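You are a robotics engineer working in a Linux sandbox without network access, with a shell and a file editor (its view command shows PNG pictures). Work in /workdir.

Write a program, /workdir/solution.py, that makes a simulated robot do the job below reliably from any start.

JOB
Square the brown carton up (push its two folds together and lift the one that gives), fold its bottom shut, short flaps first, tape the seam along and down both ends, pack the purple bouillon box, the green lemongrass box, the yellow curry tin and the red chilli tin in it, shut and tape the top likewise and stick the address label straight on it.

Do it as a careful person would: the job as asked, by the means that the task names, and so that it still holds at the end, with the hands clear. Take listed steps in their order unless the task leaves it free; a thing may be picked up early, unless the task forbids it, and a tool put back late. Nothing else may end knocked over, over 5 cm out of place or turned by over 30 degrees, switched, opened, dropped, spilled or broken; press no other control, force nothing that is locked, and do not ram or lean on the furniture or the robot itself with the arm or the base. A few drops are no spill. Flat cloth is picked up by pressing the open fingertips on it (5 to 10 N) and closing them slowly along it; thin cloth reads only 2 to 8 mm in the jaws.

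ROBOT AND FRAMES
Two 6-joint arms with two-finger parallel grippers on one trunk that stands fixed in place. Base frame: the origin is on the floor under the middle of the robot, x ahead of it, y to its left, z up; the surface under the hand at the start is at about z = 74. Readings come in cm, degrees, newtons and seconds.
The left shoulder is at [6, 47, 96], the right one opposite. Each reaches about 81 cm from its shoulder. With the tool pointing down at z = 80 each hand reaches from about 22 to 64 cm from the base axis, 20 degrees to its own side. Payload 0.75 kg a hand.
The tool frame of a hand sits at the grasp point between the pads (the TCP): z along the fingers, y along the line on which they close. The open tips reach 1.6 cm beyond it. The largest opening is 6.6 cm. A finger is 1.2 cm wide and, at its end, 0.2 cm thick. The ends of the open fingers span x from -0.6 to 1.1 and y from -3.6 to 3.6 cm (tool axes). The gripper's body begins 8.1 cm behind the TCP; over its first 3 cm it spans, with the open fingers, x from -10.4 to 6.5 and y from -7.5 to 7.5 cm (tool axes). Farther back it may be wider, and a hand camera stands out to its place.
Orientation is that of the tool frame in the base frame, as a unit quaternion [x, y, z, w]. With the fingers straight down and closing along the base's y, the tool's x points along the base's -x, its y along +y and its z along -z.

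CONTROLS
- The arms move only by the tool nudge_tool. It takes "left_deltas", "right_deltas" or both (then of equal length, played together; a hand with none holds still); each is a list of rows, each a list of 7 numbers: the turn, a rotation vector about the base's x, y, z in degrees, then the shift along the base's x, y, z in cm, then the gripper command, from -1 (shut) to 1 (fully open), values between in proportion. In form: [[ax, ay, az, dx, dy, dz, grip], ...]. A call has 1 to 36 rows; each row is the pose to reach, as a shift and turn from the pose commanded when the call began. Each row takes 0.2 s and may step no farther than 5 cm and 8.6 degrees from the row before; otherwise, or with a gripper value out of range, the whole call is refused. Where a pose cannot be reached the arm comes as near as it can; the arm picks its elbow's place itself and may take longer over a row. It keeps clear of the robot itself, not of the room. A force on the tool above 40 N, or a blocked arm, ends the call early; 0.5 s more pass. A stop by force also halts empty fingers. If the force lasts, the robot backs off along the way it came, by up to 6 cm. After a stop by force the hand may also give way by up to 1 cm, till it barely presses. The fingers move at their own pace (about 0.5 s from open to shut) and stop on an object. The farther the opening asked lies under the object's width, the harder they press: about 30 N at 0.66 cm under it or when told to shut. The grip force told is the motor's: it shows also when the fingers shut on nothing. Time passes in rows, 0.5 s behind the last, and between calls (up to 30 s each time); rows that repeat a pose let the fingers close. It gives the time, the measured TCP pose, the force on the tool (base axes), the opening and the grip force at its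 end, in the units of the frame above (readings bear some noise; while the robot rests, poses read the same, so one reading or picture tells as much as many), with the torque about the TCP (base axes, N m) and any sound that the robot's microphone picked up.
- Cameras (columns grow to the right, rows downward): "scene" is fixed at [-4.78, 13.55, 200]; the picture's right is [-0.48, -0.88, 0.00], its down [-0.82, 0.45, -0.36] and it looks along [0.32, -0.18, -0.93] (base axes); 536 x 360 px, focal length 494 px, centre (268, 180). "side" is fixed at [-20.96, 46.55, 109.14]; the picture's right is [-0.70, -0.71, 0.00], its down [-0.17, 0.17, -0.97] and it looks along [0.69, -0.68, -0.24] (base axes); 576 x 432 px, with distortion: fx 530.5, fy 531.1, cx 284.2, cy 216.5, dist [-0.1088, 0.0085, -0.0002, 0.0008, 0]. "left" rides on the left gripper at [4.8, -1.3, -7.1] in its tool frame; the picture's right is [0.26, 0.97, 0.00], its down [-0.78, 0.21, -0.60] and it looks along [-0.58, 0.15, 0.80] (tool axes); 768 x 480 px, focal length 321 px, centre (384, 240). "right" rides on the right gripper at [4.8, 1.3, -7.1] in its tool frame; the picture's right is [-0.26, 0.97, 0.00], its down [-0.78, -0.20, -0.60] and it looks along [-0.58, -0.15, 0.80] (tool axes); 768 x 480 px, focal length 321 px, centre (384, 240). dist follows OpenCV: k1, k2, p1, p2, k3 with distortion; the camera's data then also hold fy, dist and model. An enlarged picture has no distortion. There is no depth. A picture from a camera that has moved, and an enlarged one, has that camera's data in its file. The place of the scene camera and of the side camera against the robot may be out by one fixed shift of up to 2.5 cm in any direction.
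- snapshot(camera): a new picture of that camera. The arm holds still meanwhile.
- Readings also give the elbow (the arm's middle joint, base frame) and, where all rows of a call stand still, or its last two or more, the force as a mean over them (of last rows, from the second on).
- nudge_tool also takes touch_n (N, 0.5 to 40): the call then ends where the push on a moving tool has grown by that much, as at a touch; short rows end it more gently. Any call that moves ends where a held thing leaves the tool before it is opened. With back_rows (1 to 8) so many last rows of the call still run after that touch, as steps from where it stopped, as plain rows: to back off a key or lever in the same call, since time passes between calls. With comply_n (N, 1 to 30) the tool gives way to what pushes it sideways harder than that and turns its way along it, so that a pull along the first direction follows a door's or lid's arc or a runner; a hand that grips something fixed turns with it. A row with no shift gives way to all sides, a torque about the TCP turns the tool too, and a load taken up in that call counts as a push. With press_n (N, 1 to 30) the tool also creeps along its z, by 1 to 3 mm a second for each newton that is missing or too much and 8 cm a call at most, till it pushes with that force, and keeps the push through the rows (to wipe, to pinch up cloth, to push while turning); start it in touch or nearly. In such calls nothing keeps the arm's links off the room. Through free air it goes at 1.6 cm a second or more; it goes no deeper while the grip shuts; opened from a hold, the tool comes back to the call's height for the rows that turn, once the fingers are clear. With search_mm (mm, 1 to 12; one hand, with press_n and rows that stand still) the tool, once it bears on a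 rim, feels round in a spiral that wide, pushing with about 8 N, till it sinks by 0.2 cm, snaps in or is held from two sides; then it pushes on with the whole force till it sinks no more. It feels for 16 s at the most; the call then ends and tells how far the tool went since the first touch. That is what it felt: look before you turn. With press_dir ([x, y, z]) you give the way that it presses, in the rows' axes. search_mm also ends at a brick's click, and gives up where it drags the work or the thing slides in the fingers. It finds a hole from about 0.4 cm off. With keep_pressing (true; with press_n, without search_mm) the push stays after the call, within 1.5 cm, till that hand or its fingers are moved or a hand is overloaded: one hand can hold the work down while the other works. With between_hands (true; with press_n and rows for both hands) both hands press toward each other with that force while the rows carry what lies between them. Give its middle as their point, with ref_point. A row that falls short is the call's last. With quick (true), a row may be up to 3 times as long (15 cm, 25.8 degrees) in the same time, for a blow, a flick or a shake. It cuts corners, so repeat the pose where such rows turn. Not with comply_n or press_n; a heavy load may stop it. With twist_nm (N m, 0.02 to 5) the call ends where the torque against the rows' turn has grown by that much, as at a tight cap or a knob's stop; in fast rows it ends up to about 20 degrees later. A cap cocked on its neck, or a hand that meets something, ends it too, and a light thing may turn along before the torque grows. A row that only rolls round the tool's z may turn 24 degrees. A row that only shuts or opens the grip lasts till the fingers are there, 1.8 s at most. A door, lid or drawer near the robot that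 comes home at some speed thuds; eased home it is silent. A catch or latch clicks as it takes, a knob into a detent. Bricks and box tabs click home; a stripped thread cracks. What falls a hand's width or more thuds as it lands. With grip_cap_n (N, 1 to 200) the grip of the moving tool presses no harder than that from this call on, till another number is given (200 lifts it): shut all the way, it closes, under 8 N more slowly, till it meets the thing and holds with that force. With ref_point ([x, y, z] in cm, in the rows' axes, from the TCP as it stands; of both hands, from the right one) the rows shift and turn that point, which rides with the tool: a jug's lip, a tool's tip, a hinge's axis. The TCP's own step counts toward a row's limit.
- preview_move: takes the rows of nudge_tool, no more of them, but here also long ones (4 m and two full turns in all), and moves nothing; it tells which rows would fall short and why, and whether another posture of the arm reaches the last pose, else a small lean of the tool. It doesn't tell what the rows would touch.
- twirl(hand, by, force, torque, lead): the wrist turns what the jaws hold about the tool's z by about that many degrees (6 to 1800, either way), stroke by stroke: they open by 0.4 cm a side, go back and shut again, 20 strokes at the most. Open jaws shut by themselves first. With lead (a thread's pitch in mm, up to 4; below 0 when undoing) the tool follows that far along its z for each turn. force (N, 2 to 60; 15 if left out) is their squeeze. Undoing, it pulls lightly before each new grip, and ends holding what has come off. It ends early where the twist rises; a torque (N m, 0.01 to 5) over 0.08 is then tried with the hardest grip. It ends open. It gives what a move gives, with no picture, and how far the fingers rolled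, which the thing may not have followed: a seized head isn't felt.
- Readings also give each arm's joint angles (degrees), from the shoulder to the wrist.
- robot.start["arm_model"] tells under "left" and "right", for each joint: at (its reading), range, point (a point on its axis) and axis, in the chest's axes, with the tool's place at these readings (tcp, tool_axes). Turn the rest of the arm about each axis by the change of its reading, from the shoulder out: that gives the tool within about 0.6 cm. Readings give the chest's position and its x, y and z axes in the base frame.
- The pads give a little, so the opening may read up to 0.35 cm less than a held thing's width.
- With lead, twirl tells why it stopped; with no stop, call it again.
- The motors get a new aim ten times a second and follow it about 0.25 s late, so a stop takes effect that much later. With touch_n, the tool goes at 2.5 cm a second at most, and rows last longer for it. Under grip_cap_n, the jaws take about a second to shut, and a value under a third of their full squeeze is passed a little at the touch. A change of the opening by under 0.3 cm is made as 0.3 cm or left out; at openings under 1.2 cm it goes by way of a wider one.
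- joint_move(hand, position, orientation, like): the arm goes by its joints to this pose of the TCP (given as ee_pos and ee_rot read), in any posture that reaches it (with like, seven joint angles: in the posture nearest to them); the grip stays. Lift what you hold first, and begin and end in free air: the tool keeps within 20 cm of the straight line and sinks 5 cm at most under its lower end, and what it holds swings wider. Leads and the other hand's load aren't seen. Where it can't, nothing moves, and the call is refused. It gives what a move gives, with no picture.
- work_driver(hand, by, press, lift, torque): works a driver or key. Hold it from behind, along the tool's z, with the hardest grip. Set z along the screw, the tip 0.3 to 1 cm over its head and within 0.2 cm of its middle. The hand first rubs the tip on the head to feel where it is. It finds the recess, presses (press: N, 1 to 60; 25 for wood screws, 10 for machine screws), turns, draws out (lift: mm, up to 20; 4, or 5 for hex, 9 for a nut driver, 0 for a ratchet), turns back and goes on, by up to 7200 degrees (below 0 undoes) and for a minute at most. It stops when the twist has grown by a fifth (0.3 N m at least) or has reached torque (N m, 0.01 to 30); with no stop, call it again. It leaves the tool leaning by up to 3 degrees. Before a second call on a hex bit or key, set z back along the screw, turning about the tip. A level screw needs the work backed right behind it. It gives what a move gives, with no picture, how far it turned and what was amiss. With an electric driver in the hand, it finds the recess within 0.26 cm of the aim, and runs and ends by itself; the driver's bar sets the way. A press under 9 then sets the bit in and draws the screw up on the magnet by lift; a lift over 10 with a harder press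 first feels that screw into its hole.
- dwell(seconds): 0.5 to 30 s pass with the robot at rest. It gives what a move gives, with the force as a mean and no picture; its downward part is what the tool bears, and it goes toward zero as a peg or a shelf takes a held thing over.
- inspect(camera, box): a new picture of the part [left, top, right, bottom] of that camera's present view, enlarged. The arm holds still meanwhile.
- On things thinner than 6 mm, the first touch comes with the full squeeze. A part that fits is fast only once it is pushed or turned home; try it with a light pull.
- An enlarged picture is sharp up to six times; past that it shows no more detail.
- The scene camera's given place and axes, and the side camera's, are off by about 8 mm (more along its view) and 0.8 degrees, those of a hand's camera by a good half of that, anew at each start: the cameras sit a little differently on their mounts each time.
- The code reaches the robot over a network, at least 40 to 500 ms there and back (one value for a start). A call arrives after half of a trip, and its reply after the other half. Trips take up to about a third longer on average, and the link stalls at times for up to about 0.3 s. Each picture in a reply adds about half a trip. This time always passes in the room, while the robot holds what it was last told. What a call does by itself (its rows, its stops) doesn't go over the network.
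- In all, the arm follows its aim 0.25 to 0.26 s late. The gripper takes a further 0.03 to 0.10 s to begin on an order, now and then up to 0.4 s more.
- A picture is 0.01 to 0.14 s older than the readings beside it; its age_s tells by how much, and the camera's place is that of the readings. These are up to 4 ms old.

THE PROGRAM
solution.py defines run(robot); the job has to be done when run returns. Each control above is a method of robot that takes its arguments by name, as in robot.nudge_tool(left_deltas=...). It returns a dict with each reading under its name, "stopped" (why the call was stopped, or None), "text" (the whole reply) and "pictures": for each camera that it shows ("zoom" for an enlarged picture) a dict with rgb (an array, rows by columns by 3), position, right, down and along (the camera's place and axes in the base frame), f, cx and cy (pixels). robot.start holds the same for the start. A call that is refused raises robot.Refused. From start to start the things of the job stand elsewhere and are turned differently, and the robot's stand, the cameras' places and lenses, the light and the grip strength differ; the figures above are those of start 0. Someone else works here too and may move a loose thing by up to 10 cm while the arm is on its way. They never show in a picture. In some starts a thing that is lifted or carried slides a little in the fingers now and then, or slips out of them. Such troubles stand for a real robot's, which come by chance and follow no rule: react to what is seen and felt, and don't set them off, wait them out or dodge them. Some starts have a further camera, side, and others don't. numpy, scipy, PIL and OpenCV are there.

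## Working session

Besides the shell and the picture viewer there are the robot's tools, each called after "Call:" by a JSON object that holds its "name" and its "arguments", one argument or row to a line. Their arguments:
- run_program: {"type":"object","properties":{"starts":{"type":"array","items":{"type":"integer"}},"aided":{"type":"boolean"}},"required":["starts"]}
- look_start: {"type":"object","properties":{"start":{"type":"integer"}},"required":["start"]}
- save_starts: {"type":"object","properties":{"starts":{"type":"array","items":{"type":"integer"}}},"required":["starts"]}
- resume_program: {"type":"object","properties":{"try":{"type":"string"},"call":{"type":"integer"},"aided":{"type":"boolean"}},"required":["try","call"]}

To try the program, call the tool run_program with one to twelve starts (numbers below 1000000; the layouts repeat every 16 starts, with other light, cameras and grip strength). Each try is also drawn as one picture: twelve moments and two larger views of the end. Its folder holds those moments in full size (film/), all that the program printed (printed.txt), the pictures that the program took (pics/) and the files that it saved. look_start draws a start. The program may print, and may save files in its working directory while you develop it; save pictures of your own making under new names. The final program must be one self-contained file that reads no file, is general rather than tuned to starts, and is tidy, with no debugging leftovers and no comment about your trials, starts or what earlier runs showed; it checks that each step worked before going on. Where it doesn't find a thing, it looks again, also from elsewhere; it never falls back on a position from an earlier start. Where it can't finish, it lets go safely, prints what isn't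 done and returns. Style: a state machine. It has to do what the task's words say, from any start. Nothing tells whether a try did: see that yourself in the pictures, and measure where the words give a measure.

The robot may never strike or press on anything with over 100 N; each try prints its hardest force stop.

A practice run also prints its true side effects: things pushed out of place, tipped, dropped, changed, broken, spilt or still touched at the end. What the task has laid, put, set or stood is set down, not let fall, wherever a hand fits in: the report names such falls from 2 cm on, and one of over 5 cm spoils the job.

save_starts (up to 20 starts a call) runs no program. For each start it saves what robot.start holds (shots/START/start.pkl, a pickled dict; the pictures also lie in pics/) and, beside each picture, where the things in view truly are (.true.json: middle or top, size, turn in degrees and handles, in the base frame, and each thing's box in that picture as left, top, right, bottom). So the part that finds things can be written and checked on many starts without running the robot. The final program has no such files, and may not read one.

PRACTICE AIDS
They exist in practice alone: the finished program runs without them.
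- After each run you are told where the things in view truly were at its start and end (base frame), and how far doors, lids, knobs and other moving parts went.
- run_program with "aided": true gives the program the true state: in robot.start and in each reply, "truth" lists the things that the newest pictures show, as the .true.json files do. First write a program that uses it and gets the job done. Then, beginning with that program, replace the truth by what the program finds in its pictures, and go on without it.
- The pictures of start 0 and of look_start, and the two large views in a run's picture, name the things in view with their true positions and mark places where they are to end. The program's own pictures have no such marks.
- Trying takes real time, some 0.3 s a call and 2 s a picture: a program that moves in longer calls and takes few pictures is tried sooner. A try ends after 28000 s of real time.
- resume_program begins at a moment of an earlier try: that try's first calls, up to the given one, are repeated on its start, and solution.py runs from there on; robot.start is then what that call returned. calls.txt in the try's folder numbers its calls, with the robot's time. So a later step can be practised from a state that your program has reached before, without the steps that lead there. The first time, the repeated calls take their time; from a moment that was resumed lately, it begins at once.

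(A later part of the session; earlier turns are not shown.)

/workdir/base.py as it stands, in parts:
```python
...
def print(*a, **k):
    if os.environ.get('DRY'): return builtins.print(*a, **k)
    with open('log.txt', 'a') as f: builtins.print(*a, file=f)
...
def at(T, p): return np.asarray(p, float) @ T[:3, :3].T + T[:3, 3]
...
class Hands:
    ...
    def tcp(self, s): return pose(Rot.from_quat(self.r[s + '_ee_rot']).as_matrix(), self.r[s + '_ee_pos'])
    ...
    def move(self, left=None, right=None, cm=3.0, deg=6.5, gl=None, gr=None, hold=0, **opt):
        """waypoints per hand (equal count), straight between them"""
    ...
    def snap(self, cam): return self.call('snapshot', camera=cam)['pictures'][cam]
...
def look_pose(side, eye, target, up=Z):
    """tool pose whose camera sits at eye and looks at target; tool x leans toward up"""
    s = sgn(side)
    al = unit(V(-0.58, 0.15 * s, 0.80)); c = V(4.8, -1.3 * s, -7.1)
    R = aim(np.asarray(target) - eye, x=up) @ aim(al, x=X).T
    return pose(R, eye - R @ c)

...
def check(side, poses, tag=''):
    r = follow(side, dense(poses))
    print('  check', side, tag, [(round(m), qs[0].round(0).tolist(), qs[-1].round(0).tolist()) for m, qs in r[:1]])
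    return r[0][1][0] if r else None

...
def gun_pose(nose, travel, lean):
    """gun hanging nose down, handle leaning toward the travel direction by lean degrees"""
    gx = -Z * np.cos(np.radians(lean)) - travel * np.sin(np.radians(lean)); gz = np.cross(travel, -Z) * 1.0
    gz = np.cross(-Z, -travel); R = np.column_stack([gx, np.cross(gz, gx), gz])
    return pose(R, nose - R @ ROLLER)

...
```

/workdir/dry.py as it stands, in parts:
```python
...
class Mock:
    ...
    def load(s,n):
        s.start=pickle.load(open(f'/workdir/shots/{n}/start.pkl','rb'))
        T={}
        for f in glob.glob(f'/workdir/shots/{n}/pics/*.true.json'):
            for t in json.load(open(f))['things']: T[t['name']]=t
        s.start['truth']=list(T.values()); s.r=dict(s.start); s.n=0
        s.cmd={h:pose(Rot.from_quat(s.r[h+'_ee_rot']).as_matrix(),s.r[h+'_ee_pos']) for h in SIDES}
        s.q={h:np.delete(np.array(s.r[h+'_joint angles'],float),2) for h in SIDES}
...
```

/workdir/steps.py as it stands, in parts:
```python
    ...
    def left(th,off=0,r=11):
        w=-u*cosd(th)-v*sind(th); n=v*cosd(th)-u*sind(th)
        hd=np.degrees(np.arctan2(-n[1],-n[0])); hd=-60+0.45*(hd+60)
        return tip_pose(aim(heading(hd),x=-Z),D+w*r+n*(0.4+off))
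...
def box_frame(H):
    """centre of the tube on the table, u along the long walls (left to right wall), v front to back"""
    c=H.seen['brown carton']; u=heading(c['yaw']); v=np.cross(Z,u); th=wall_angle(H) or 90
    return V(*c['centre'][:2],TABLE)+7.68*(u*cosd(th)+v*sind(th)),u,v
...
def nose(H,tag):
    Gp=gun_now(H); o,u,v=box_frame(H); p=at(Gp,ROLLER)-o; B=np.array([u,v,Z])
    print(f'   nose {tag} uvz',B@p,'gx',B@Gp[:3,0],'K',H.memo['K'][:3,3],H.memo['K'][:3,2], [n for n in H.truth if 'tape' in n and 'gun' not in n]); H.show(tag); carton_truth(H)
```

View /workdir/tmp/m.png

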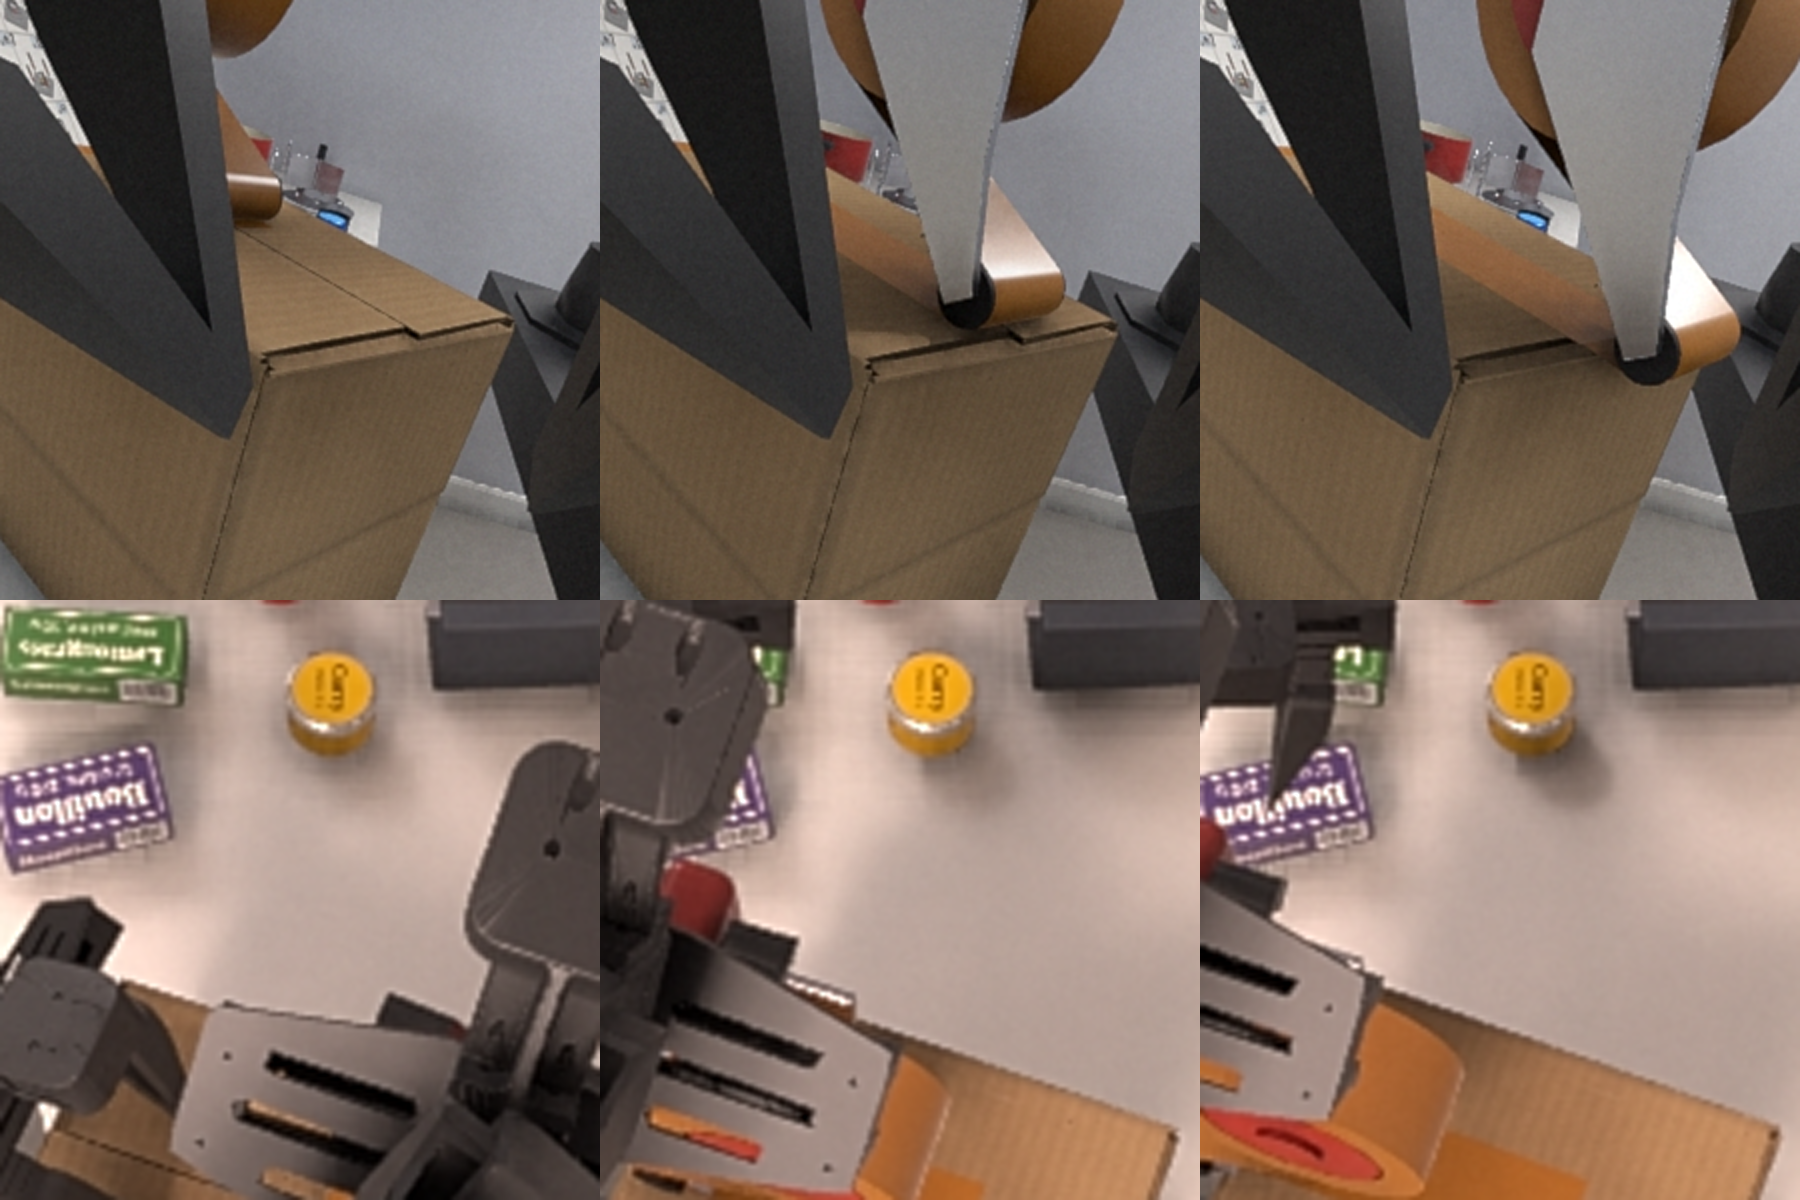

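```bash
cd /workdir
cat > solution.py <<'E'
import sys; sys.path.insert(0,'/workdir')
from steps import *
def run(robot):
    H=Hands(robot); o,u,v=box_frame(H); top=18.05
    N=lambda s,z,lean=0: gun_pose(o+u*s+v*0.4+Z*(top+z),-u,lean)@H.memo['K']
    eye=o-u*17+v*20+Z*22; P=look_pose('left',eye,o-u*13+Z*24,up=-Z)
    check('left',[H.tcp('left'),P])
    H.move(left=P,gl=1); H.snap('left')
    H.move(right=N(-16.5,0.5),cm=1,hold=1,free=False); nose(H,'out'); H.snap('left')
    for s,z in ((-17,-2),(-16.5,-4),(-16,-5.5),(-15.5,-7)):
        H.move(right=N(s,z),cm=0.7,hold=1,free=False); nose(H,f'{s},{z}'); H.snap('left'); print(H.r['text'][-300:] if 'sound' in H.r['text'] else '')
E
python3 dry.py 8@203.2
```

```text
  check left  [(37, [44.0, 20.0, 87.0, 34.0, 65.0, -68.0], [37.0, 33.0, 80.0, 62.0, 80.0, -104.0])]
dry ok
```

Call:
{"name": "resume_program", "arguments": {
  "try": "061_start24",
  "call": 101,
  "aided": true
}}

```text
start 24: the program ran to its end; ended at 219 s after 17 calls; force stops 0; side effects: kit gun is still touched; picture: runs/062_start24/film.png
truly, at the start (base frame, cm): brown carton middle [43.1, -2.4, 74.2], turned -76.0 degrees; purple bouillon box middle [36.5, 14.4, 75.6], turned 177.0 degrees; brown carton inside top [38.8, -3.4, 81.8], turned -76.0 degrees; green lemongrass box middle [39.8, 23.9, 75.7], turned 159.0 degrees; yellow curry tin middle [52.4, 16.5, 75.9], turned -108.0 degrees; red chilli tin middle [52.5, 27.1, 75.8], turned 156.0 degrees; address label middle [62.8, 21.5, 81.5], turned -105.0 degrees; brown carton left bottom flap middle [34.1, -1.0, 74.8], turned to 0.0 degrees (shut 90.0, open 0.0); brown carton front bottom flap middle [34.5, -4.5, 74.2], turned to 0.0 degrees (shut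 90.0, open 0.0); brown carton back bottom flap middle [38.0, -19.0, 75.1], turned to 0.0 degrees (shut 90.0, open 0.0); brown carton left wall middle [42.3, 1.0, 74.8], turned to 2.0 degrees (shut 90.0, open 0.0); brown carton back wall middle [46.6, -17.0, 75.1], turned to 178.0 degrees (shut 90.0, open 0.0); brown carton right bottom flap middle [39.2, -22.4, 74.4], turned to -0.0 degrees (shut 90.0, open 0.0); brown carton right wall middle [47.5, -20.4, 74.4], turned to 2.0 degrees (shut 90.0, open 0.0); brown carton left top flap middle [50.6, 3.0, 74.8], turned to 0.0 degrees (shut 90.0, open 0.0); brown carton front top flap middle [51.8, -0.3, 74.2], turned to 0.0 degrees (shut 90.0, open 0.0)
truly, at the end (base frame, cm): brown carton middle [35.0, -20.5, 86.6], turned -37.0 degrees; purple bouillon box middle [36.5, 14.4, 75.6], turned 177.0 degrees; brown carton inside top [39.6, -14.4, 91.1], turned -37.0 degrees; green lemongrass box middle [39.8, 23.9, 75.7], turned 159.0 degrees; yellow curry tin middle [52.4, 16.5, 75.9], turned -108.0 degrees; red chilli tin middle [52.5, 27.1, 75.8], turned 156.0 degrees; address label middle [62.8, 21.5, 81.5], turned -105.0 degrees; red tape gun middle [29.6, -6.9, 101.1], turned 155.0 degrees; brown carton left bottom flap middle [33.9, -10.2, 91.3], turned to 90.0 degrees (shut 90.0, open 0.0); brown carton left wall middle [31.0, -7.8, 86.6], turned to 87.5 degrees (shut 90.0, open 0.0); brown carton back bottom flap middle [42.5, -11.7, 91.7], turned to 90.3 degrees (shut 90.0, open 0.0); brown carton back wall middle [44.8, -8.7, 86.6], turned to 92.5 degrees (shut 90.0, open 0.0); brown carton front bottom flap middle [37.3, -17.5, 91.7], turned to 90.3 degrees (shut 90.0, open 0.0); brown carton left top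 flap middle [31.0, -7.8, 78.1], turned to -0.1 degrees (shut 90.0, open 0.0); brown carton right bottom flap middle [45.8, -18.9, 91.3], turned to 90.7 degrees (shut 90.0, open 0.0); brown carton right wall middle [48.8, -21.4, 86.6], turned to 87.5 degrees (shut 90.0, open 0.0)
truly, parts that move: brown carton left bottom flap turns from 90 (shut) to 0 (open) degrees: 0 at the start, 0 to 90.4 on the way, 90 at the end; brown carton front bottom flap turns from 90 (shut) to 0 (open) degrees: 0 at the start, 0 to 90.3 on the way, 90.3 at the end; brown carton back bottom flap turns from 90 (shut) to 0 (open) degrees: 0 at the start, 0 to 90.4 on the way, 90.3 at the end; brown carton left wall turns from 90 (shut) to 0 (open) degrees: 2 at the start, 2 to 87.5 on the way, 87.5 at the end; brown carton back wall turns from 90 (shut) to 0 (open) degrees: 178 at the start, 92.5 to 178 on the way, 92.5 at the end; brown carton right bottom flap turns from 90 (shut) to 0 (open) degrees: -0 at the start, -0 to 91 on the way, 90.7 at the end; brown carton right wall turns from 90 (shut) to 0 (open) degrees: 2 at the start, 2 to 87.5 on the way, 87.5 at the end; brown carton left top flap turns from 90 (shut) to 0 (open) degrees: 0 at the start, -0.1 to 0 on the way, -0.1 at the end
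```

```bash
cd /workdir && cat runs/062_start24/log.txt && python3 -c "
import cv2,numpy as np,glob
o=[cv2.imread(f)[::-1,::-1] for f in sorted(glob.glob('runs/062_start24/pics/*left.png'))]
print(len(o))
o=[cv2.resize(i,(640,400)) for i in o[-6:]]
cv2.imwrite('tmp/m.png',np.vstack([np.hstack(o[:3]),np.hstack(o[3:])]))
"
```

```text
  check left  [(37, [44.0, 20.0, 87.0, 34.0, 65.0, -68.0], [37.0, 33.0, 80.0, 62.0, 80.0, -104.0])]
   nose out uvz [-16.86  -0.13  17.87] gx [-0.   -0.02 -1.  ] K [-11.44  -1.38  -0.54] [ 0.8  -0.01 -0.6 ] []
[109] out L p(34.6,4.0,96.6) e(0.1,0.2,0.1) F(-6,4,0) w6.6 R p(30.0,-6.0,117.4) e(-0.1,0.1,-0.6) F(-0,-0,-0) w2.2
    truth  C [35.0, -20.5, 86.6] yaw -37.0 tilt 90 bbf:90.3 fbf:90.3 lbf:90.0 lw:87.4 rbf:90.7
   nose -17,-2 uvz [-17.3   -0.19  15.27] gx [-0.   -0.02 -1.  ] K [-11.36  -1.42  -0.56] [ 0.8  -0.   -0.59] []
[112] -17,-2 L p(34.7,4.0,96.7) e(0.1,0.1,0.1) F(-5,3,1) w6.6 R p(29.6,-5.8,114.8) e(-0.2,0.0,-0.9) F(5,8,1) w2.2
    truth  C [35.0, -20.5, 86.6] yaw -37.0 tilt 90 bbf:90.3 fbf:90.3 lbf:90.0 lw:87.4 rbf:90.7

   nose -16.5,-4 uvz [-17.11  -0.09  13.6 ] gx [-0.01 -0.01 -1.  ] K [-11.39  -1.44  -0.64] [ 0.81 -0.   -0.59] []
[115] -16.5,-4 L p(34.7,4.0,96.7) e(0.1,0.1,0.1) F(-4,4,0) w6.6 R p(29.8,-6.0,113.1) e(-0.4,0.1,-0.5) F(5,8,3) w2.2
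    truth  C [35.0, -20.5, 86.6] yaw -37.0 tilt 90 bbf:90.3 fbf:90.3 lbf:90.0 lw:87.4 rbf:90.7

   nose -16,-5.5 uvz [-18.17  -0.02  13.37] gx [-0.04 -0.01 -1.  ] K [-11.39  -1.39  -0.6 ] [ 0.79  0.01 -0.61] []
[118] -16,-5.5 L p(34.7,4.0,96.7) e(0.1,0.1,0.1) F(-4,3,1) w6.6 R p(29.6,-5.9,112.7) e(-1.1,0.4,0.6) F(0,8,8) w2.2
    truth  C [35.0, -20.5, 86.6] yaw -37.0 tilt 90 bbf:90.3 fbf:90.3 lbf:90.0 lw:87.4 rbf:90.7

   nose -15.5,-7 uvz [-18.64  -0.41  13.27] gx [-0.06 -0.02 -1.  ] K [-11.36  -1.38  -0.51] [ 0.75  0.01 -0.66] []
[121] -15.5,-7 L p(34.7,4.0,96.7) e(0.2,0.1,0.1) F(-3,2,1) w6.6 R p(29.5,-6.0,112.5) e(-1.6,0.7,1.9) F(-1,7,13) w2.2
    truth  C [35.0, -20.5, 86.6] yaw -37.0 tilt 90 bbf:90.3 fbf:90.3 lbf:90.0 lw:87.4 rbf:90.7

6
```

View /workdir/tmp/m.png

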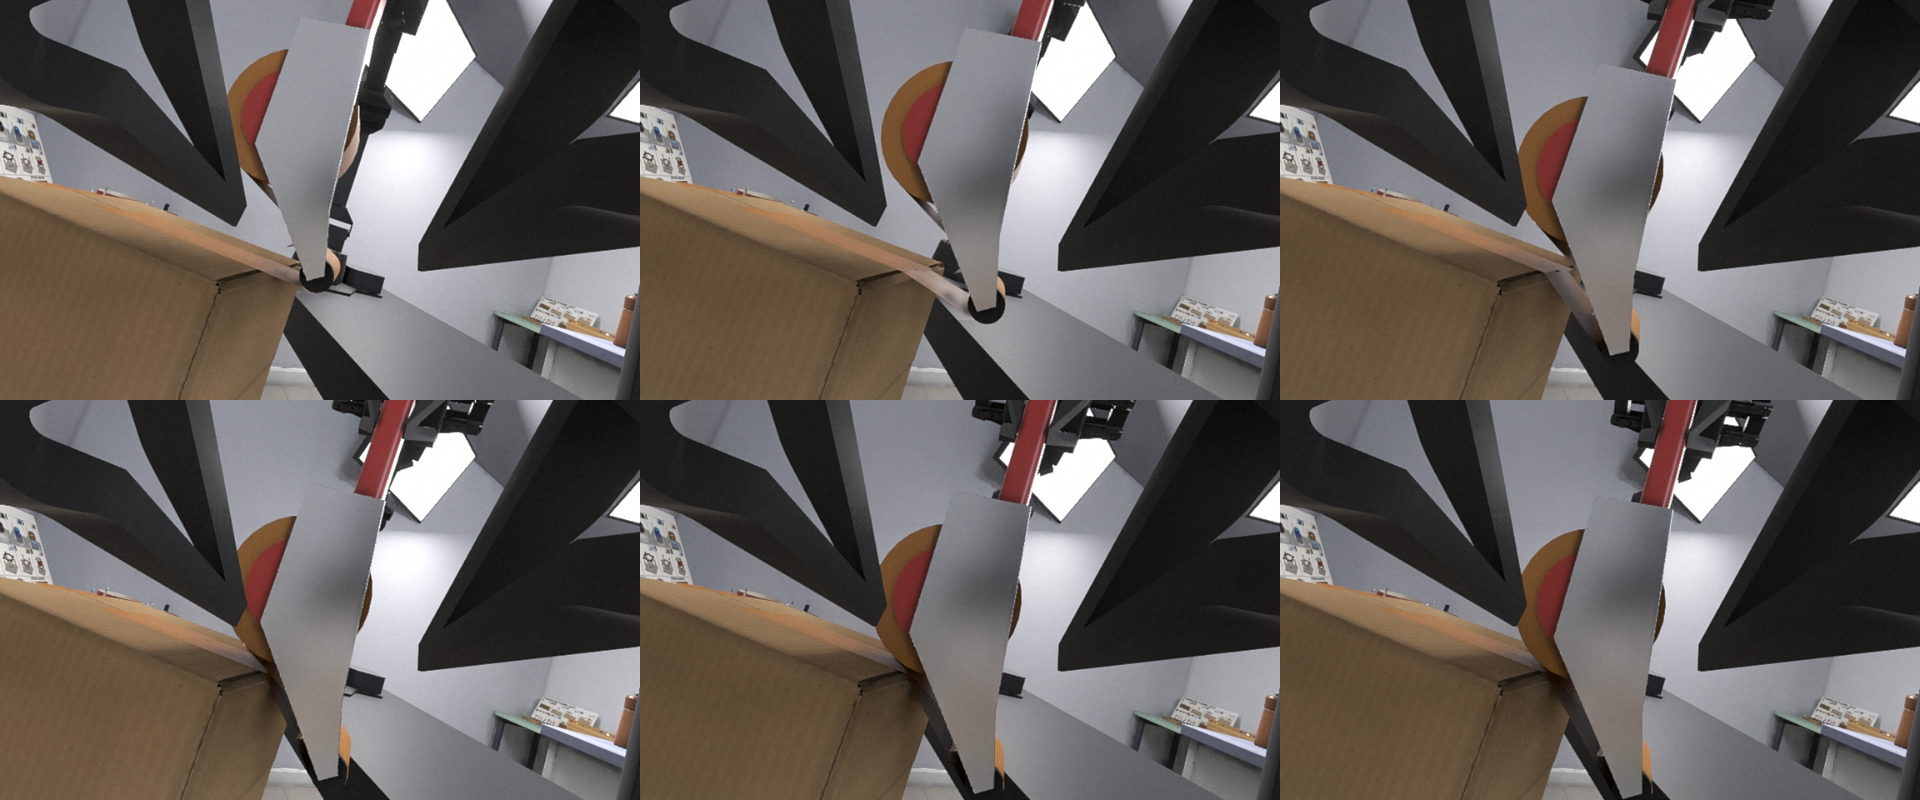

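```bash
cd /workdir
cat > solution.py <<'E'
import sys; sys.path.insert(0,'/workdir')
from steps import *
def run(robot):
    H=Hands(robot); o,u,v=box_frame(H); top=18.05
    N=lambda s,z,lean=0: gun_pose(o+u*s+v*0.4+Z*(top+z),-u,lean)@H.memo['K']
    eye=o-u*14+v*18+Z*20; P=look_pose('left',eye,o-u*13+Z*23,up=-Z)
    check('left',[H.tcp('left'),P])
    H.move(left=P,gl=1)
    for s,z in ((-15,0),(-15,-1.5),(-14.8,-2.7),(-14.6,-3.7),(-14.2,-4.4),(-16,0)):
        r=H.move(right=N(s,z),cm=0.7,hold=1,free=False); print([l for l in r['text'].split('\n') if not l.startswith(('left','right','chest','time'))]); nose(H,f'{s},{z}'); H.snap('left')
E
python3 dry.py 8@203.2
```

```text
  check left  [(27, [44.0, 20.0, 87.0, 34.0, 65.0, -68.0], [39.0, 43.0, 66.0, 64.0, 88.0, -105.0])]
dry ok
```

Call:
{"name": "resume_program", "arguments": {
  "try": "061_start24",
  "call": 101,
  "aided": true
}}

```text
start 24: the program ran to its end; ended at 220 s after 19 calls; force stops 0; side effects: kit gun is still touched; picture: runs/063_start24/film.png
truly, at the start (base frame, cm): brown carton middle [43.1, -2.4, 74.2], turned -76.0 degrees; purple bouillon box middle [36.5, 14.4, 75.6], turned 177.0 degrees; brown carton inside top [38.8, -3.4, 81.8], turned -76.0 degrees; green lemongrass box middle [39.8, 23.9, 75.7], turned 159.0 degrees; yellow curry tin middle [52.4, 16.5, 75.9], turned -108.0 degrees; red chilli tin middle [52.5, 27.1, 75.8], turned 156.0 degrees; address label middle [62.8, 21.5, 81.5], turned -105.0 degrees; brown carton left bottom flap middle [34.1, -1.0, 74.8], turned to 0.0 degrees (shut 90.0, open 0.0); brown carton front bottom flap middle [34.5, -4.5, 74.2], turned to 0.0 degrees (shut 90.0, open 0.0); brown carton back bottom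 flap middle [38.0, -19.0, 75.1], turned to 0.0 degrees (shut 90.0, open 0.0); brown carton left wall middle [42.3, 1.0, 74.8], turned to 2.0 degrees (shut 90.0, open 0.0); brown carton back wall middle [46.6, -17.0, 75.1], turned to 178.0 degrees (shut 90.0, open 0.0); brown carton right bottom flap middle [39.2, -22.4, 74.4], turned to -0.0 degrees (shut 90.0, open 0.0); brown carton right wall middle [47.5, -20.4, 74.4], turned to 2.0 degrees (shut 90.0, open 0.0); brown carton left top flap middle [50.6, 3.0, 74.8], turned to 0.0 degrees (shut 90.0, open 0.0); brown carton front top flap middle [51.8, -0.3, 74.2], turned to 0.0 degrees (shut 90.0, open 0.0)
truly, at the end (base frame, cm): brown carton middle [35.5, -20.9, 86.6], turned -37.0 degrees; purple bouillon box middle [36.5, 14.4, 75.6], turned 177.0 degrees; brown carton inside top [40.1, -14.8, 91.1], turned -37.0 degrees; green lemongrass box middle [39.8, 23.9, 75.7], turned 159.0 degrees; yellow curry tin middle [52.4, 16.5, 75.9], turned -108.0 degrees; red chilli tin middle [52.5, 27.1, 75.8], turned 156.0 degrees; address label middle [62.8, 21.5, 81.5], turned -105.0 degrees; red tape gun middle [31.0, -7.6, 105.6], turned -125.0 degrees; brown carton left bottom flap middle [34.4, -10.7, 91.3], turned to 90.0 degrees (shut 90.0, open 0.0); brown carton left wall middle [31.4, -8.2, 86.6], turned to 87.4 degrees (shut 90.0, open 0.0); brown carton back bottom flap middle [42.9, -12.1, 91.7], turned to 90.3 degrees (shut 90.0, open 0.0); brown carton back wall middle [45.2, -9.0, 86.6], turned to 92.6 degrees (shut 90.0, open 0.0); brown carton front bottom flap middle [37.8, -17.9, 91.7], turned to 90.3 degrees (shut 90.0, open 0.0); brown carton left top flap middle [31.4, -8.2, 78.1], turned to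 -0.1 degrees (shut 90.0, open 0.0); brown carton right bottom flap middle [46.3, -19.3, 91.3], turned to 90.7 degrees (shut 90.0, open 0.0); brown carton front top flap middle [35.7, -20.6, 77.8], turned to 5.0 degrees (shut 90.0, open 0.0)
truly, parts that move: brown carton left bottom flap turns from 90 (shut) to 0 (open) degrees: 0 at the start, 0 to 90 on the way, 90 at the end; brown carton front bottom flap turns from 90 (shut) to 0 (open) degrees: 0 at the start, 0 to 90.3 on the way, 90.3 at the end; brown carton back bottom flap turns from 90 (shut) to 0 (open) degrees: 0 at the start, 0 to 90.3 on the way, 90.3 at the end; brown carton left wall turns from 90 (shut) to 0 (open) degrees: 2 at the start, 2 to 87.4 on the way, 87.4 at the end; brown carton back wall turns from 90 (shut) to 0 (open) degrees: 178 at the start, 92.6 to 178 on the way, 92.6 at the end; brown carton right bottom flap turns from 90 (shut) to 0 (open) degrees: -0 at the start, -0 to 90.7 on the way, 90.7 at the end; brown carton right wall turns from 90 (shut) to 0 (open) degrees: 2 at the start, 2 to 2 on the way, 2 at the end; brown carton left top flap turns from 90 (shut) to 0 (open) degrees: 0 at the start, -0.1 to 0 on the way, -0.1 at the end
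```

```bash
cd /workdir && cat runs/063_start24/log.txt && cat > flip.py <<'E'
"""flip.py RUN cam [n] [crop x0 y0 x1 y1]: montage of the last n pictures turned upright"""
import cv2,numpy as np,glob,sys
a=sys.argv; fs=sorted(glob.glob(f'runs/{a[1]}*/pics/*{a[2]}.png'))[-int(a[3]):]
o=[cv2.imread(f)[::-1,::-1] for f in fs]
if len(a)>4: x0,y0,x1,y1=map(int,a[4:8]); o=[i[y0:y1,x0:x1] for i in o]
o=[cv2.resize(i,(600,int(600*i.shape[0]/i.shape[1])),interpolation=cv2.INTER_CUBIC) for i in o]
while len(o)%3: o.append(o[0]*0)
cv2.imwrite('tmp/m.png',np.vstack([np.hstack(o[k:k+3]) for k in range(0,len(o),3)]))
E
python3 flip.py 063 left 6 200 220 500 480
```

```text
  check left  [(27, [44.0, 20.0, 87.0, 34.0, 65.0, -68.0], [39.0, 43.0, 66.0, 64.0, 88.0, -105.0])]
[]
   nose -15,0 uvz [-15.36  -0.12  17.37] gx [-0.   -0.02 -1.  ] K [-11.42  -1.42  -0.53] [ 0.8  -0.01 -0.6 ] []
[108] -15,0 L p(34.8,1.3,95.1) e(0.0,0.2,-0.0) F(-8,6,1) w6.6 R p(31.1,-6.9,116.9) e(-0.2,0.1,-0.7) F(0,-0,-0) w2.2
    truth  C [35.0, -20.5, 86.6] yaw -37.0 tilt 90 bbf:90.3 btf:1.5 fbf:90.3 lbf:90.0 lw:87.4 rbf:90.7
[]
   nose -15,-1.5 uvz [-15.22  -0.14  15.77] gx [-0.   -0.02 -1.  ] K [-11.35  -1.45  -0.58] [ 0.8  -0.01 -0.6 ] []
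[111] -15,-1.5 L p(34.8,1.3,95.1) e(0.1,0.2,-0.0) F(-7,5,1) w6.6 R p(31.3,-6.9,115.2) e(-0.1,0.1,-0.9) F(5,8,1) w2.2
    truth  C [35.0, -20.5, 86.6] yaw -37.0 tilt 90 bbf:90.3 fbf:90.3 ftf:5.0 lbf:90.0 lw:87.4 rbf:90.7
['heard: snap']
   nose -14.8,-2.7 uvz [-15.08  -0.15  14.67] gx [-0.   -0.02 -1.  ] K [-11.31  -1.4   -0.62] [ 0.81 -0.01 -0.59] []
[114] -14.8,-2.7 L p(34.8,1.3,95.1) e(0.1,0.2,-0.0) F(-6,6,0) w6.6 R p(31.4,-7.0,114.1) e(-0.1,0.0,-0.7) F(4,8,-0) w2.2
    truth  C [35.0, -20.5, 86.6] yaw -37.0 tilt 90 bbf:90.3 fbf:90.3 ftf:5.0 lbf:90.0 lw:87.4 rbf:90.7
[]
   nose -14.6,-3.7 uvz [-15.65  -0.11  14.35] gx [-0.02 -0.02 -1.  ] K [-11.41  -1.38  -0.6 ] [ 0.8  -0.01 -0.6 ] []
[117] -14.6,-3.7 L p(34.8,1.3,95.1) e(0.1,0.2,-0.0) F(-6,4,1) w6.6 R p(31.2,-7.0,113.8) e(-0.5,0.2,0.0) F(5,9,4) w2.2
    truth  C [35.0, -20.5, 86.6] yaw -37.0 tilt 90 bbf:90.3 fbf:90.3 ftf:5.0 lbf:90.0 lw:87.4 rbf:90.7
[]
   nose -14.2,-4.4 uvz [-16.29   0.14  14.35] gx [-0.06 -0.   -1.  ] K [-11.37  -1.49  -0.57] [ 0.79  0.01 -0.61] []
[120] -14.2,-4.4 L p(34.8,1.3,95.1) e(0.1,0.2,-0.0) F(-5,4,1) w6.6 R p(31.3,-7.2,113.6) e(-0.8,0.3,0.4) F(-0,5,2) w2.2
    truth  C [35.0, -20.5, 86.6] yaw -37.0 tilt 90 bbf:90.3 fbf:90.3 ftf:5.0 lbf:90.0 lw:87.4 rbf:90.7
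[]
   nose -16,0 uvz [-16.9   -0.24  17.44] gx [ 0.   -0.03 -1.  ] K [-11.33  -1.37  -0.56] [ 0.79  0.   -0.62] []
[123] -16,0 L p(34.8,1.3,95.1) e(0.1,0.2,-0.0) F(-5,3,0) w6.6 R p(30.4,-6.2,116.9) e(-0.1,0.2,-0.7) F(-3,-6,-9) w2.2
    truth  C [35.5, -20.9, 86.6] yaw -37.0 tilt 90 bbf:90.3 fbf:90.3 ftf:5.0 lbf:90.0 lw:87.4 rbf:90.7
```

View /workdir/tmp/m.png

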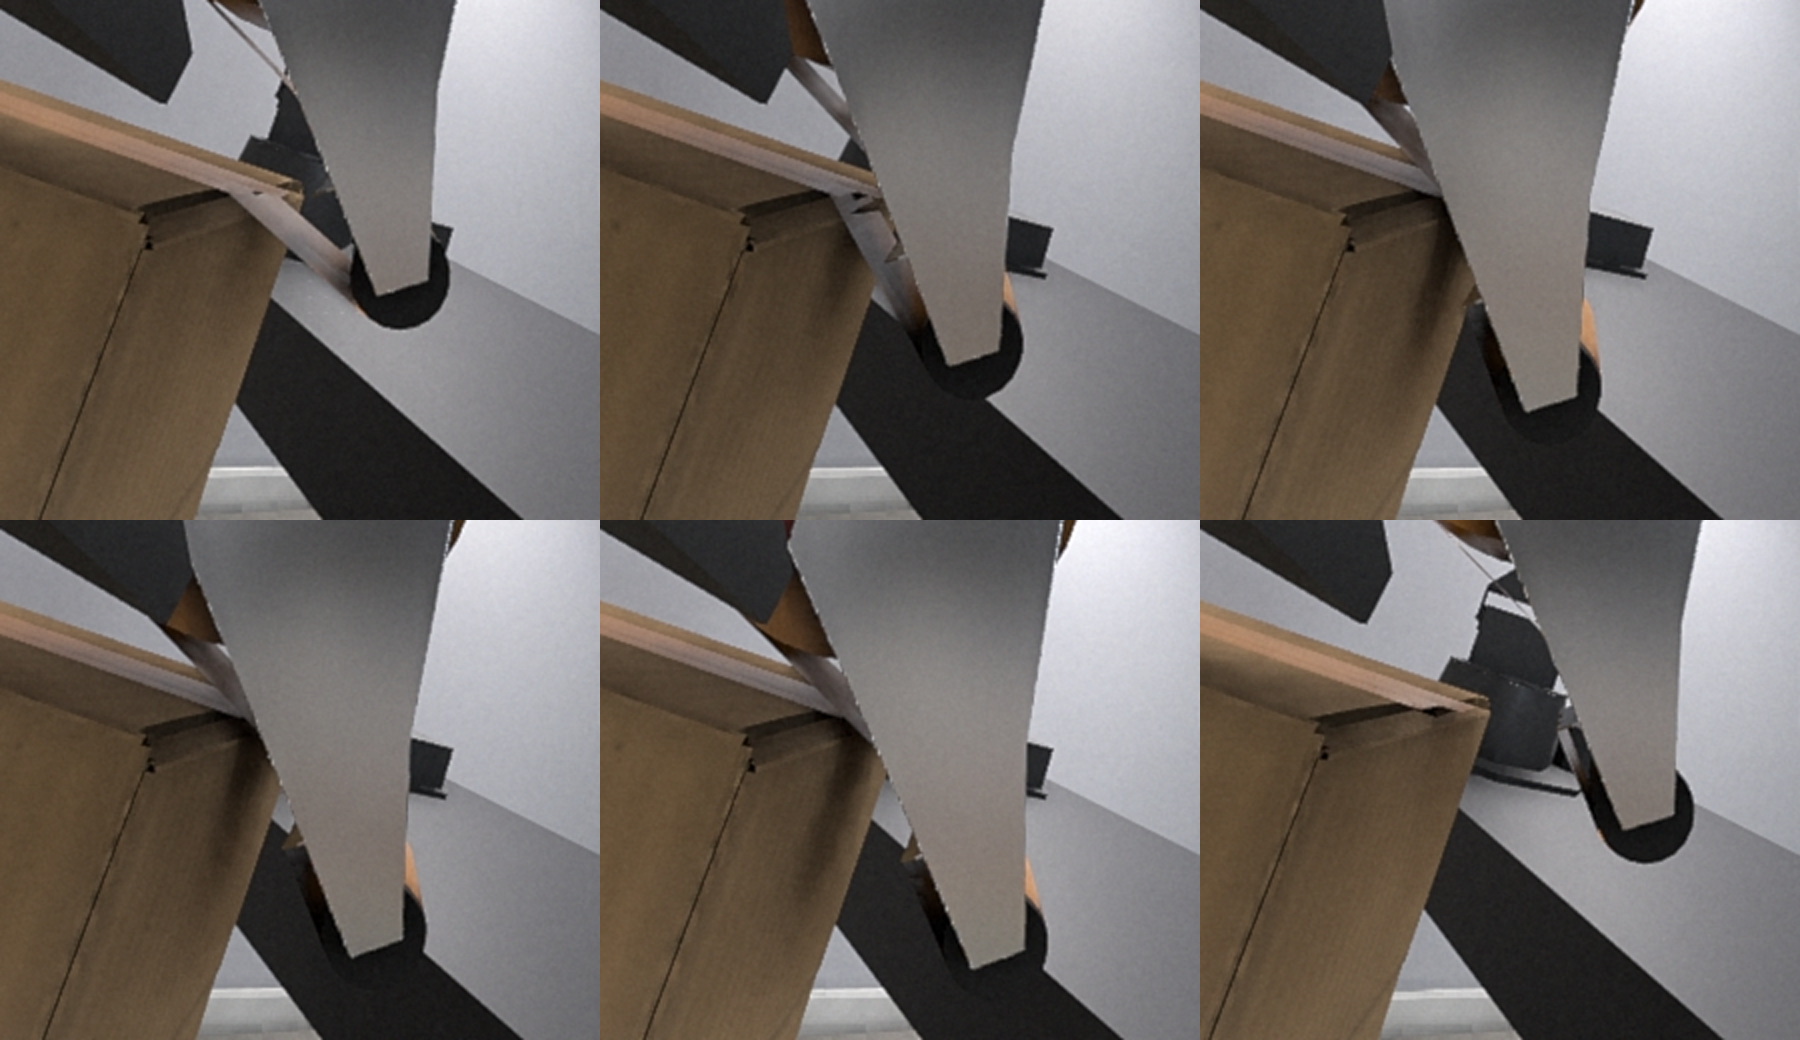

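```bash
cd /workdir
cat > solution.py <<'E'
import sys; sys.path.insert(0,'/workdir')
from steps import *
def run(robot):
    H=Hands(robot); o,u,v=box_frame(H); top=18.05
    N=lambda s,z,lean=0: gun_pose(o+u*s+v*0.4+Z*(top+z),-u,lean)@H.memo['K']
    eye=o-u*14+v*20+Z*20; P=look_pose('left',eye,o-u*13+Z*23,up=-Z)
    check('left',[H.tcp('left'),P])
    check('right',[H.tcp('right'),N(-9.5,1,52),N(-12,-5,52),N(-12,-5,30)]); print('check',N(-12,-5,52)[:3,3],at(N(-12,-5,52),(0,0,-20)))
    H.move(left=P,gl=1)
    H.move(right=[N(-9.7,0.8,l) for l in (13,26,39,52)],deg=4,cm=2,hold=1,free=False); nose(H,'lean'); H.snap('left')
    for ws in (((-11.3,0.9,52),(-12.0,0,52),(-11.8,-1,52)),((-11.5,-2.5,52),),((-11.3,-4.5,52),),((-11.2,-4.5,40),),((-11.2,-4.5,30),),((-14,-2,25),)):
        r=H.move(right=[N(*w) for w in ws],cm=0.7,deg=3,hold=1,free=False); print([l for l in r['text'].split('\n') if not l.startswith(('left','right','chest','time'))]); nose(H,f'{ws[-1]}'); H.snap('left')
    H.move(right=N(-8,10,0),cm=2,hold=1,free=False); H.snap('left')
E
python3 dry.py 8@197.7; ls start0/pics; python3 - <<'E'
import json
t=json.load(open('/workdir/shots/8/pics/000_scene.true.json'))
for x in t['things']: print(x['name'],x.get('centre'),x.get('size'))
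E
```

```text
  check left  [(27, [44.0, 20.0, 87.0, 34.0, 65.0, -68.0], [37.0, 43.0, 65.0, 62.0, 89.0, -106.0])]
  check right  [(36, [49.0, -1.0, 75.0, 3.0, 69.0, -3.0], [85.0, 11.0, 78.0, -42.0, 74.0, 28.0])]
check [ 16.51   4.05 105.57] [ -0.65   2.15 115.66]
dry ok
000_left.json
000_left.png
000_right.json
000_right.png
000_scene.json
000_scene.png
000_side.json
000_side.png
brown carton [43.1, -2.4, 74.2] [22.0, 10.1, 0.4]
purple bouillon box [36.5, 14.4, 75.6] [9.8, 5.0, 3.2]
brown carton inside None [20.8, 13.8]
green lemongrass box [39.8, 23.9, 75.7] [11.0, 4.4, 3.4]
yellow curry tin [52.4, 16.5, 75.9] [5.2, 5.2, 3.8]
red chilli tin [52.5, 27.1, 75.8] [4.6, 4.6, 3.6]
address label [62.8, 21.5, 81.5] [7.6, 11.4, 0.0]
brown carton left bottom flap [34.1, -1.0, 74.8] None
brown carton front bottom flap [34.5, -4.5, 74.2] None
brown carton left wall [42.3, 1.0, 74.8] None
brown carton back bottom flap [38.0, -19.0, 75.1] None
brown carton back wall [46.6, -17.0, 75.1] None
brown carton right bottom flap [39.2, -22.4, 74.4] None
brown carton left top flap [50.6, 3.0, 74.8] None
brown carton front top flap [51.8, -0.3, 74.2] None
brown carton right wall [47.5, -20.4, 74.4] None
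```

Call:
{"name": "resume_program", "arguments": {
  "try": "061_start24",
  "call": 95,
  "aided": true
}}

```text
start 24: the program ran to its end; ended at 226 s after 24 calls; force stops 0; side effects: kit gun is still touched; picture: runs/064_start24/film.png
truly, at the start (base frame, cm): brown carton middle [43.1, -2.4, 74.2], turned -76.0 degrees; purple bouillon box middle [36.5, 14.4, 75.6], turned 177.0 degrees; brown carton inside top [38.8, -3.4, 81.8], turned -76.0 degrees; green lemongrass box middle [39.8, 23.9, 75.7], turned 159.0 degrees; yellow curry tin middle [52.4, 16.5, 75.9], turned -108.0 degrees; red chilli tin middle [52.5, 27.1, 75.8], turned 156.0 degrees; address label middle [62.8, 21.5, 81.5], turned -105.0 degrees; brown carton left bottom flap middle [34.1, -1.0, 74.8], turned to 0.0 degrees (shut 90.0, open 0.0); brown carton front bottom flap middle [34.5, -4.5, 74.2], turned to 0.0 degrees (shut 90.0, open 0.0); brown carton back bottom flap middle [38.0, -19.0, 75.1], turned to 0.0 degrees (shut 90.0, open 0.0); brown carton left wall middle [42.3, 1.0, 74.8], turned to 2.0 degrees (shut 90.0, open 0.0); brown carton back wall middle [46.6, -17.0, 75.1], turned to 178.0 degrees (shut 90.0, open 0.0); brown carton right bottom flap middle [39.2, -22.4, 74.4], turned to -0.0 degrees (shut 90.0, open 0.0); brown carton right wall middle [47.5, -20.4, 74.4], turned to 2.0 degrees (shut 90.0, open 0.0); brown carton left top flap middle [50.6, 3.0, 74.8], turned to 0.0 degrees (shut 90.0, open 0.0); brown carton front top flap middle [51.8, -0.3, 74.2], turned to 0.0 degrees (shut 90.0, open 0.0)
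truly, at the end (base frame, cm): brown carton middle [31.8, -19.9, 86.6], turned -37.0 degrees; purple bouillon box middle [36.5, 14.4, 75.6], turned 177.0 degrees; brown carton inside top [36.4, -13.7, 91.1], turned -37.0 degrees; green lemongrass box middle [39.8, 23.9, 75.7], turned 159.0 degrees; yellow curry tin middle [52.4, 16.5, 75.9], turned -108.0 degrees; red chilli tin middle [52.5, 27.1, 75.8], turned 156.0 degrees; address label middle [62.8, 21.5, 81.5], turned -105.0 degrees; brown carton left bottom flap middle [30.7, -9.6, 91.3], turned to 90.0 degrees (shut 90.0, open 0.0); brown carton back bottom flap middle [39.2, -11.0, 91.7], turned to 90.3 degrees (shut 90.0, open 0.0); brown carton back wall middle [41.5, -8.0, 86.6], turned to 92.6 degrees (shut 90.0, open 0.0); red tape gun middle [35.5, -10.0, 114.4], turned 132.0 degrees; brown carton left wall middle [27.7, -7.2, 86.6], turned to 87.4 degrees (shut 90.0, open 0.0); brown carton front bottom flap middle [34.1, -16.8, 91.7], turned to 90.3 degrees (shut 90.0, open 0.0); brown carton left top flap middle [27.8, -7.2, 78.1], turned to 1.3 degrees (shut 90.0, open 0.0); brown carton right bottom flap middle [42.6, -18.2, 91.3], turned to 90.5 degrees (shut 90.0, open 0.0); brown carton right wall middle [45.6, -20.6, 86.6], turned to 87.4 degrees (shut 90.0, open 0.0)
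truly, parts that move: brown carton left bottom flap turns from 90 (shut) to 0 (open) degrees: 0 at the start, 0 to 90.4 on the way, 90 at the end; brown carton front bottom flap turns from 90 (shut) to 0 (open) degrees: 0 at the start, 0 to 90.4 on the way, 90.3 at the end; brown carton back bottom flap turns from 90 (shut) to 0 (open) degrees: 0 at the start, 0 to 90.4 on the way, 90.3 at the end; brown carton left wall turns from 90 (shut) to 0 (open) degrees: 2 at the start, 2 to 87.4 on the way, 87.4 at the end; brown carton back wall turns from 90 (shut) to 0 (open) degrees: 178 at the start, 92.6 to 178 on the way, 92.6 at the end; brown carton right bottom flap turns from 90 (shut) to 0 (open) degrees: -0 at the start, -0 to 91 on the way, 90.5 at the end; brown carton right wall turns from 90 (shut) to 0 (open) degrees: 2 at the start, 2 to 87.4 on the way, 87.4 at the end; brown carton left top flap turns from 90 (shut) to 0 (open) degrees: 0 at the start, -0.1 to 2.3 on the way, 1.3 at the end
```

```bash
cd /workdir && cat runs/064_start24/log.txt | cut -c1-170 && python3 flip.py 064 left 8 60 120 620 480
```

```text
  check left  [(27, [44.0, 20.0, 87.0, 34.0, 65.0, -68.0], [37.0, 43.0, 65.0, 62.0, 89.0, -106.0])]
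  check right  [(36, [49.0, -1.0, 75.0, 3.0, 69.0, -3.0], [85.0, 11.0, 78.0, -42.0, 74.0, 28.0])]
check [ 16.51   4.05 105.57] [ -0.65   2.15 115.66]
   nose lean uvz [-10.22  -0.1   18.95] gx [ 0.79 -0.   -0.61] K [-11.05  -1.41  -0.58] [ 0.8 -0.  -0.6] []
[104] lean L p(35.9,2.6,94.9) e(0.1,0.1,-0.1) F(-5,3,1) w6.6 R p(18.2,2.6,111.2) e(-0.2,-0.0,-0.1) F(2,-9,-2) w2.2
    truth  C [35.2, -20.6, 86.6] yaw -37.0 tilt 90 bbf:90.3 fbf:90.3 lbf:90.0 lw:87.4 rbf:91.0
[]
   nose (-11.8, -1, 52) uvz [-10.29  -0.17  19.06] gx [ 0.84 -0.01 -0.54] K [-10.99  -1.39  -0.51] [ 0.8  -0.04 -0.6 ] []
[107] (-11.8, -1, 52) L p(35.9,2.6,94.9) e(0.1,0.1,-0.1) F(-4,3,1) w6.6 R p(16.9,3.7,109.6) e(-0.0,0.0,0.2) F(-3,11,6) w2.2
    truth  C [35.2, -20.5, 86.6] yaw -37.0 tilt 90 bbf:90.3 fbf:90.3 lbf:90.0 lw:87.4 rbf:91.0
['heard: rip']
   nose (-11.5, -2.5, 52) uvz [-9.55  0.22 18.91] gx [ 0.86  0.02 -0.5 ] K [-10.91  -1.36  -0.53] [ 0.79 -0.09 -0.61] []
[110] (-11.5, -2.5, 52) L p(35.9,2.6,94.9) e(0.1,0.1,-0.1) F(-5,2,1) w6.6 R p(16.9,3.5,108.7) e(-0.2,0.1,0.8) F(-3,10,8) w2.3
    truth  C [35.2, -20.5, 86.6] yaw -37.0 tilt 90 bbf:90.3 fbf:90.3 lbf:90.0 lw:87.4 rbf:91.0
[]
   nose (-11.3, -4.5, 52) uvz [-7.73 -0.3  18.99] gx [ 0.9  -0.01 -0.43] K [-10.78  -1.57  -0.72] [ 0.74 -0.16 -0.65] []
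[113] (-11.3, -4.5, 52) L p(35.9,2.6,94.9) e(0.1,0.1,-0.1) F(-3,2,1) w6.6 R p(17.6,3.3,106.7) e(0.2,0.1,0.9) F(-1,10,8) w2.6
    truth  C [35.0, -20.8, 86.6] yaw -37.0 tilt 90 bbf:90.3 fbf:90.3 lbf:90.0 lw:87.4 rbf:91.0
[]
   nose (-11.2, -4.5, 40) uvz [-6.51 -0.01 18.77] gx [ 0.8   0.01 -0.6 ] K [-10.87  -1.7   -0.98] [ 0.68 -0.21 -0.7 ] []
[116] (-11.2, -4.5, 40) L p(35.9,2.6,94.9) e(0.1,0.1,-0.1) F(-3,2,1) w6.6 R p(20.9,0.7,110.4) e(0.0,-0.2,1.5) F(-2,5,11) w2.9
    truth  C [35.0, -20.8, 86.5] yaw -37.0 tilt 90 bbf:90.3 fbf:90.3 lbf:90.0 lw:87.4 rbf:91.0
[]
   nose (-11.2, -4.5, 30) uvz [-6.17 -0.44 18.75] gx [ 0.67 -0.01 -0.74] K [-10.93  -1.84  -1.2 ] [ 0.59 -0.24 -0.77] []
[119] (-11.2, -4.5, 30) L p(35.9,2.6,94.8) e(0.1,0.1,-0.2) F(-3,2,0) w6.6 R p(24.2,-1.4,113.4) e(0.2,-0.3,2.5) F(-2,2,13) w3.3
    truth  C [35.0, -20.9, 86.5] yaw -37.0 tilt 90 bbf:90.3 fbf:90.4 lbf:90.1 lw:87.4 rbf:91.0
[]
   nose (-14, -2, 25) uvz [-11.56  -0.66  18.46] gx [ 0.42 -0.01 -0.91] K [-10.69  -1.47  -1.2 ] [ 0.54 -0.15 -0.83] []
[122] (-14, -2, 25) L p(35.9,2.6,94.8) e(0.1,0.1,-0.2) F(-3,1,1) w6.6 R p(23.6,-1.1,116.4) e(0.1,-0.6,2.3) F(-1,1,14) w2.9
    truth  C [32.5, -19.6, 87.7] yaw -39.0 tilt 88 bbf:90.3 fbf:90.4 lbf:90.1 ltf:2.3 lw:87.4 rbf:90.9
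```

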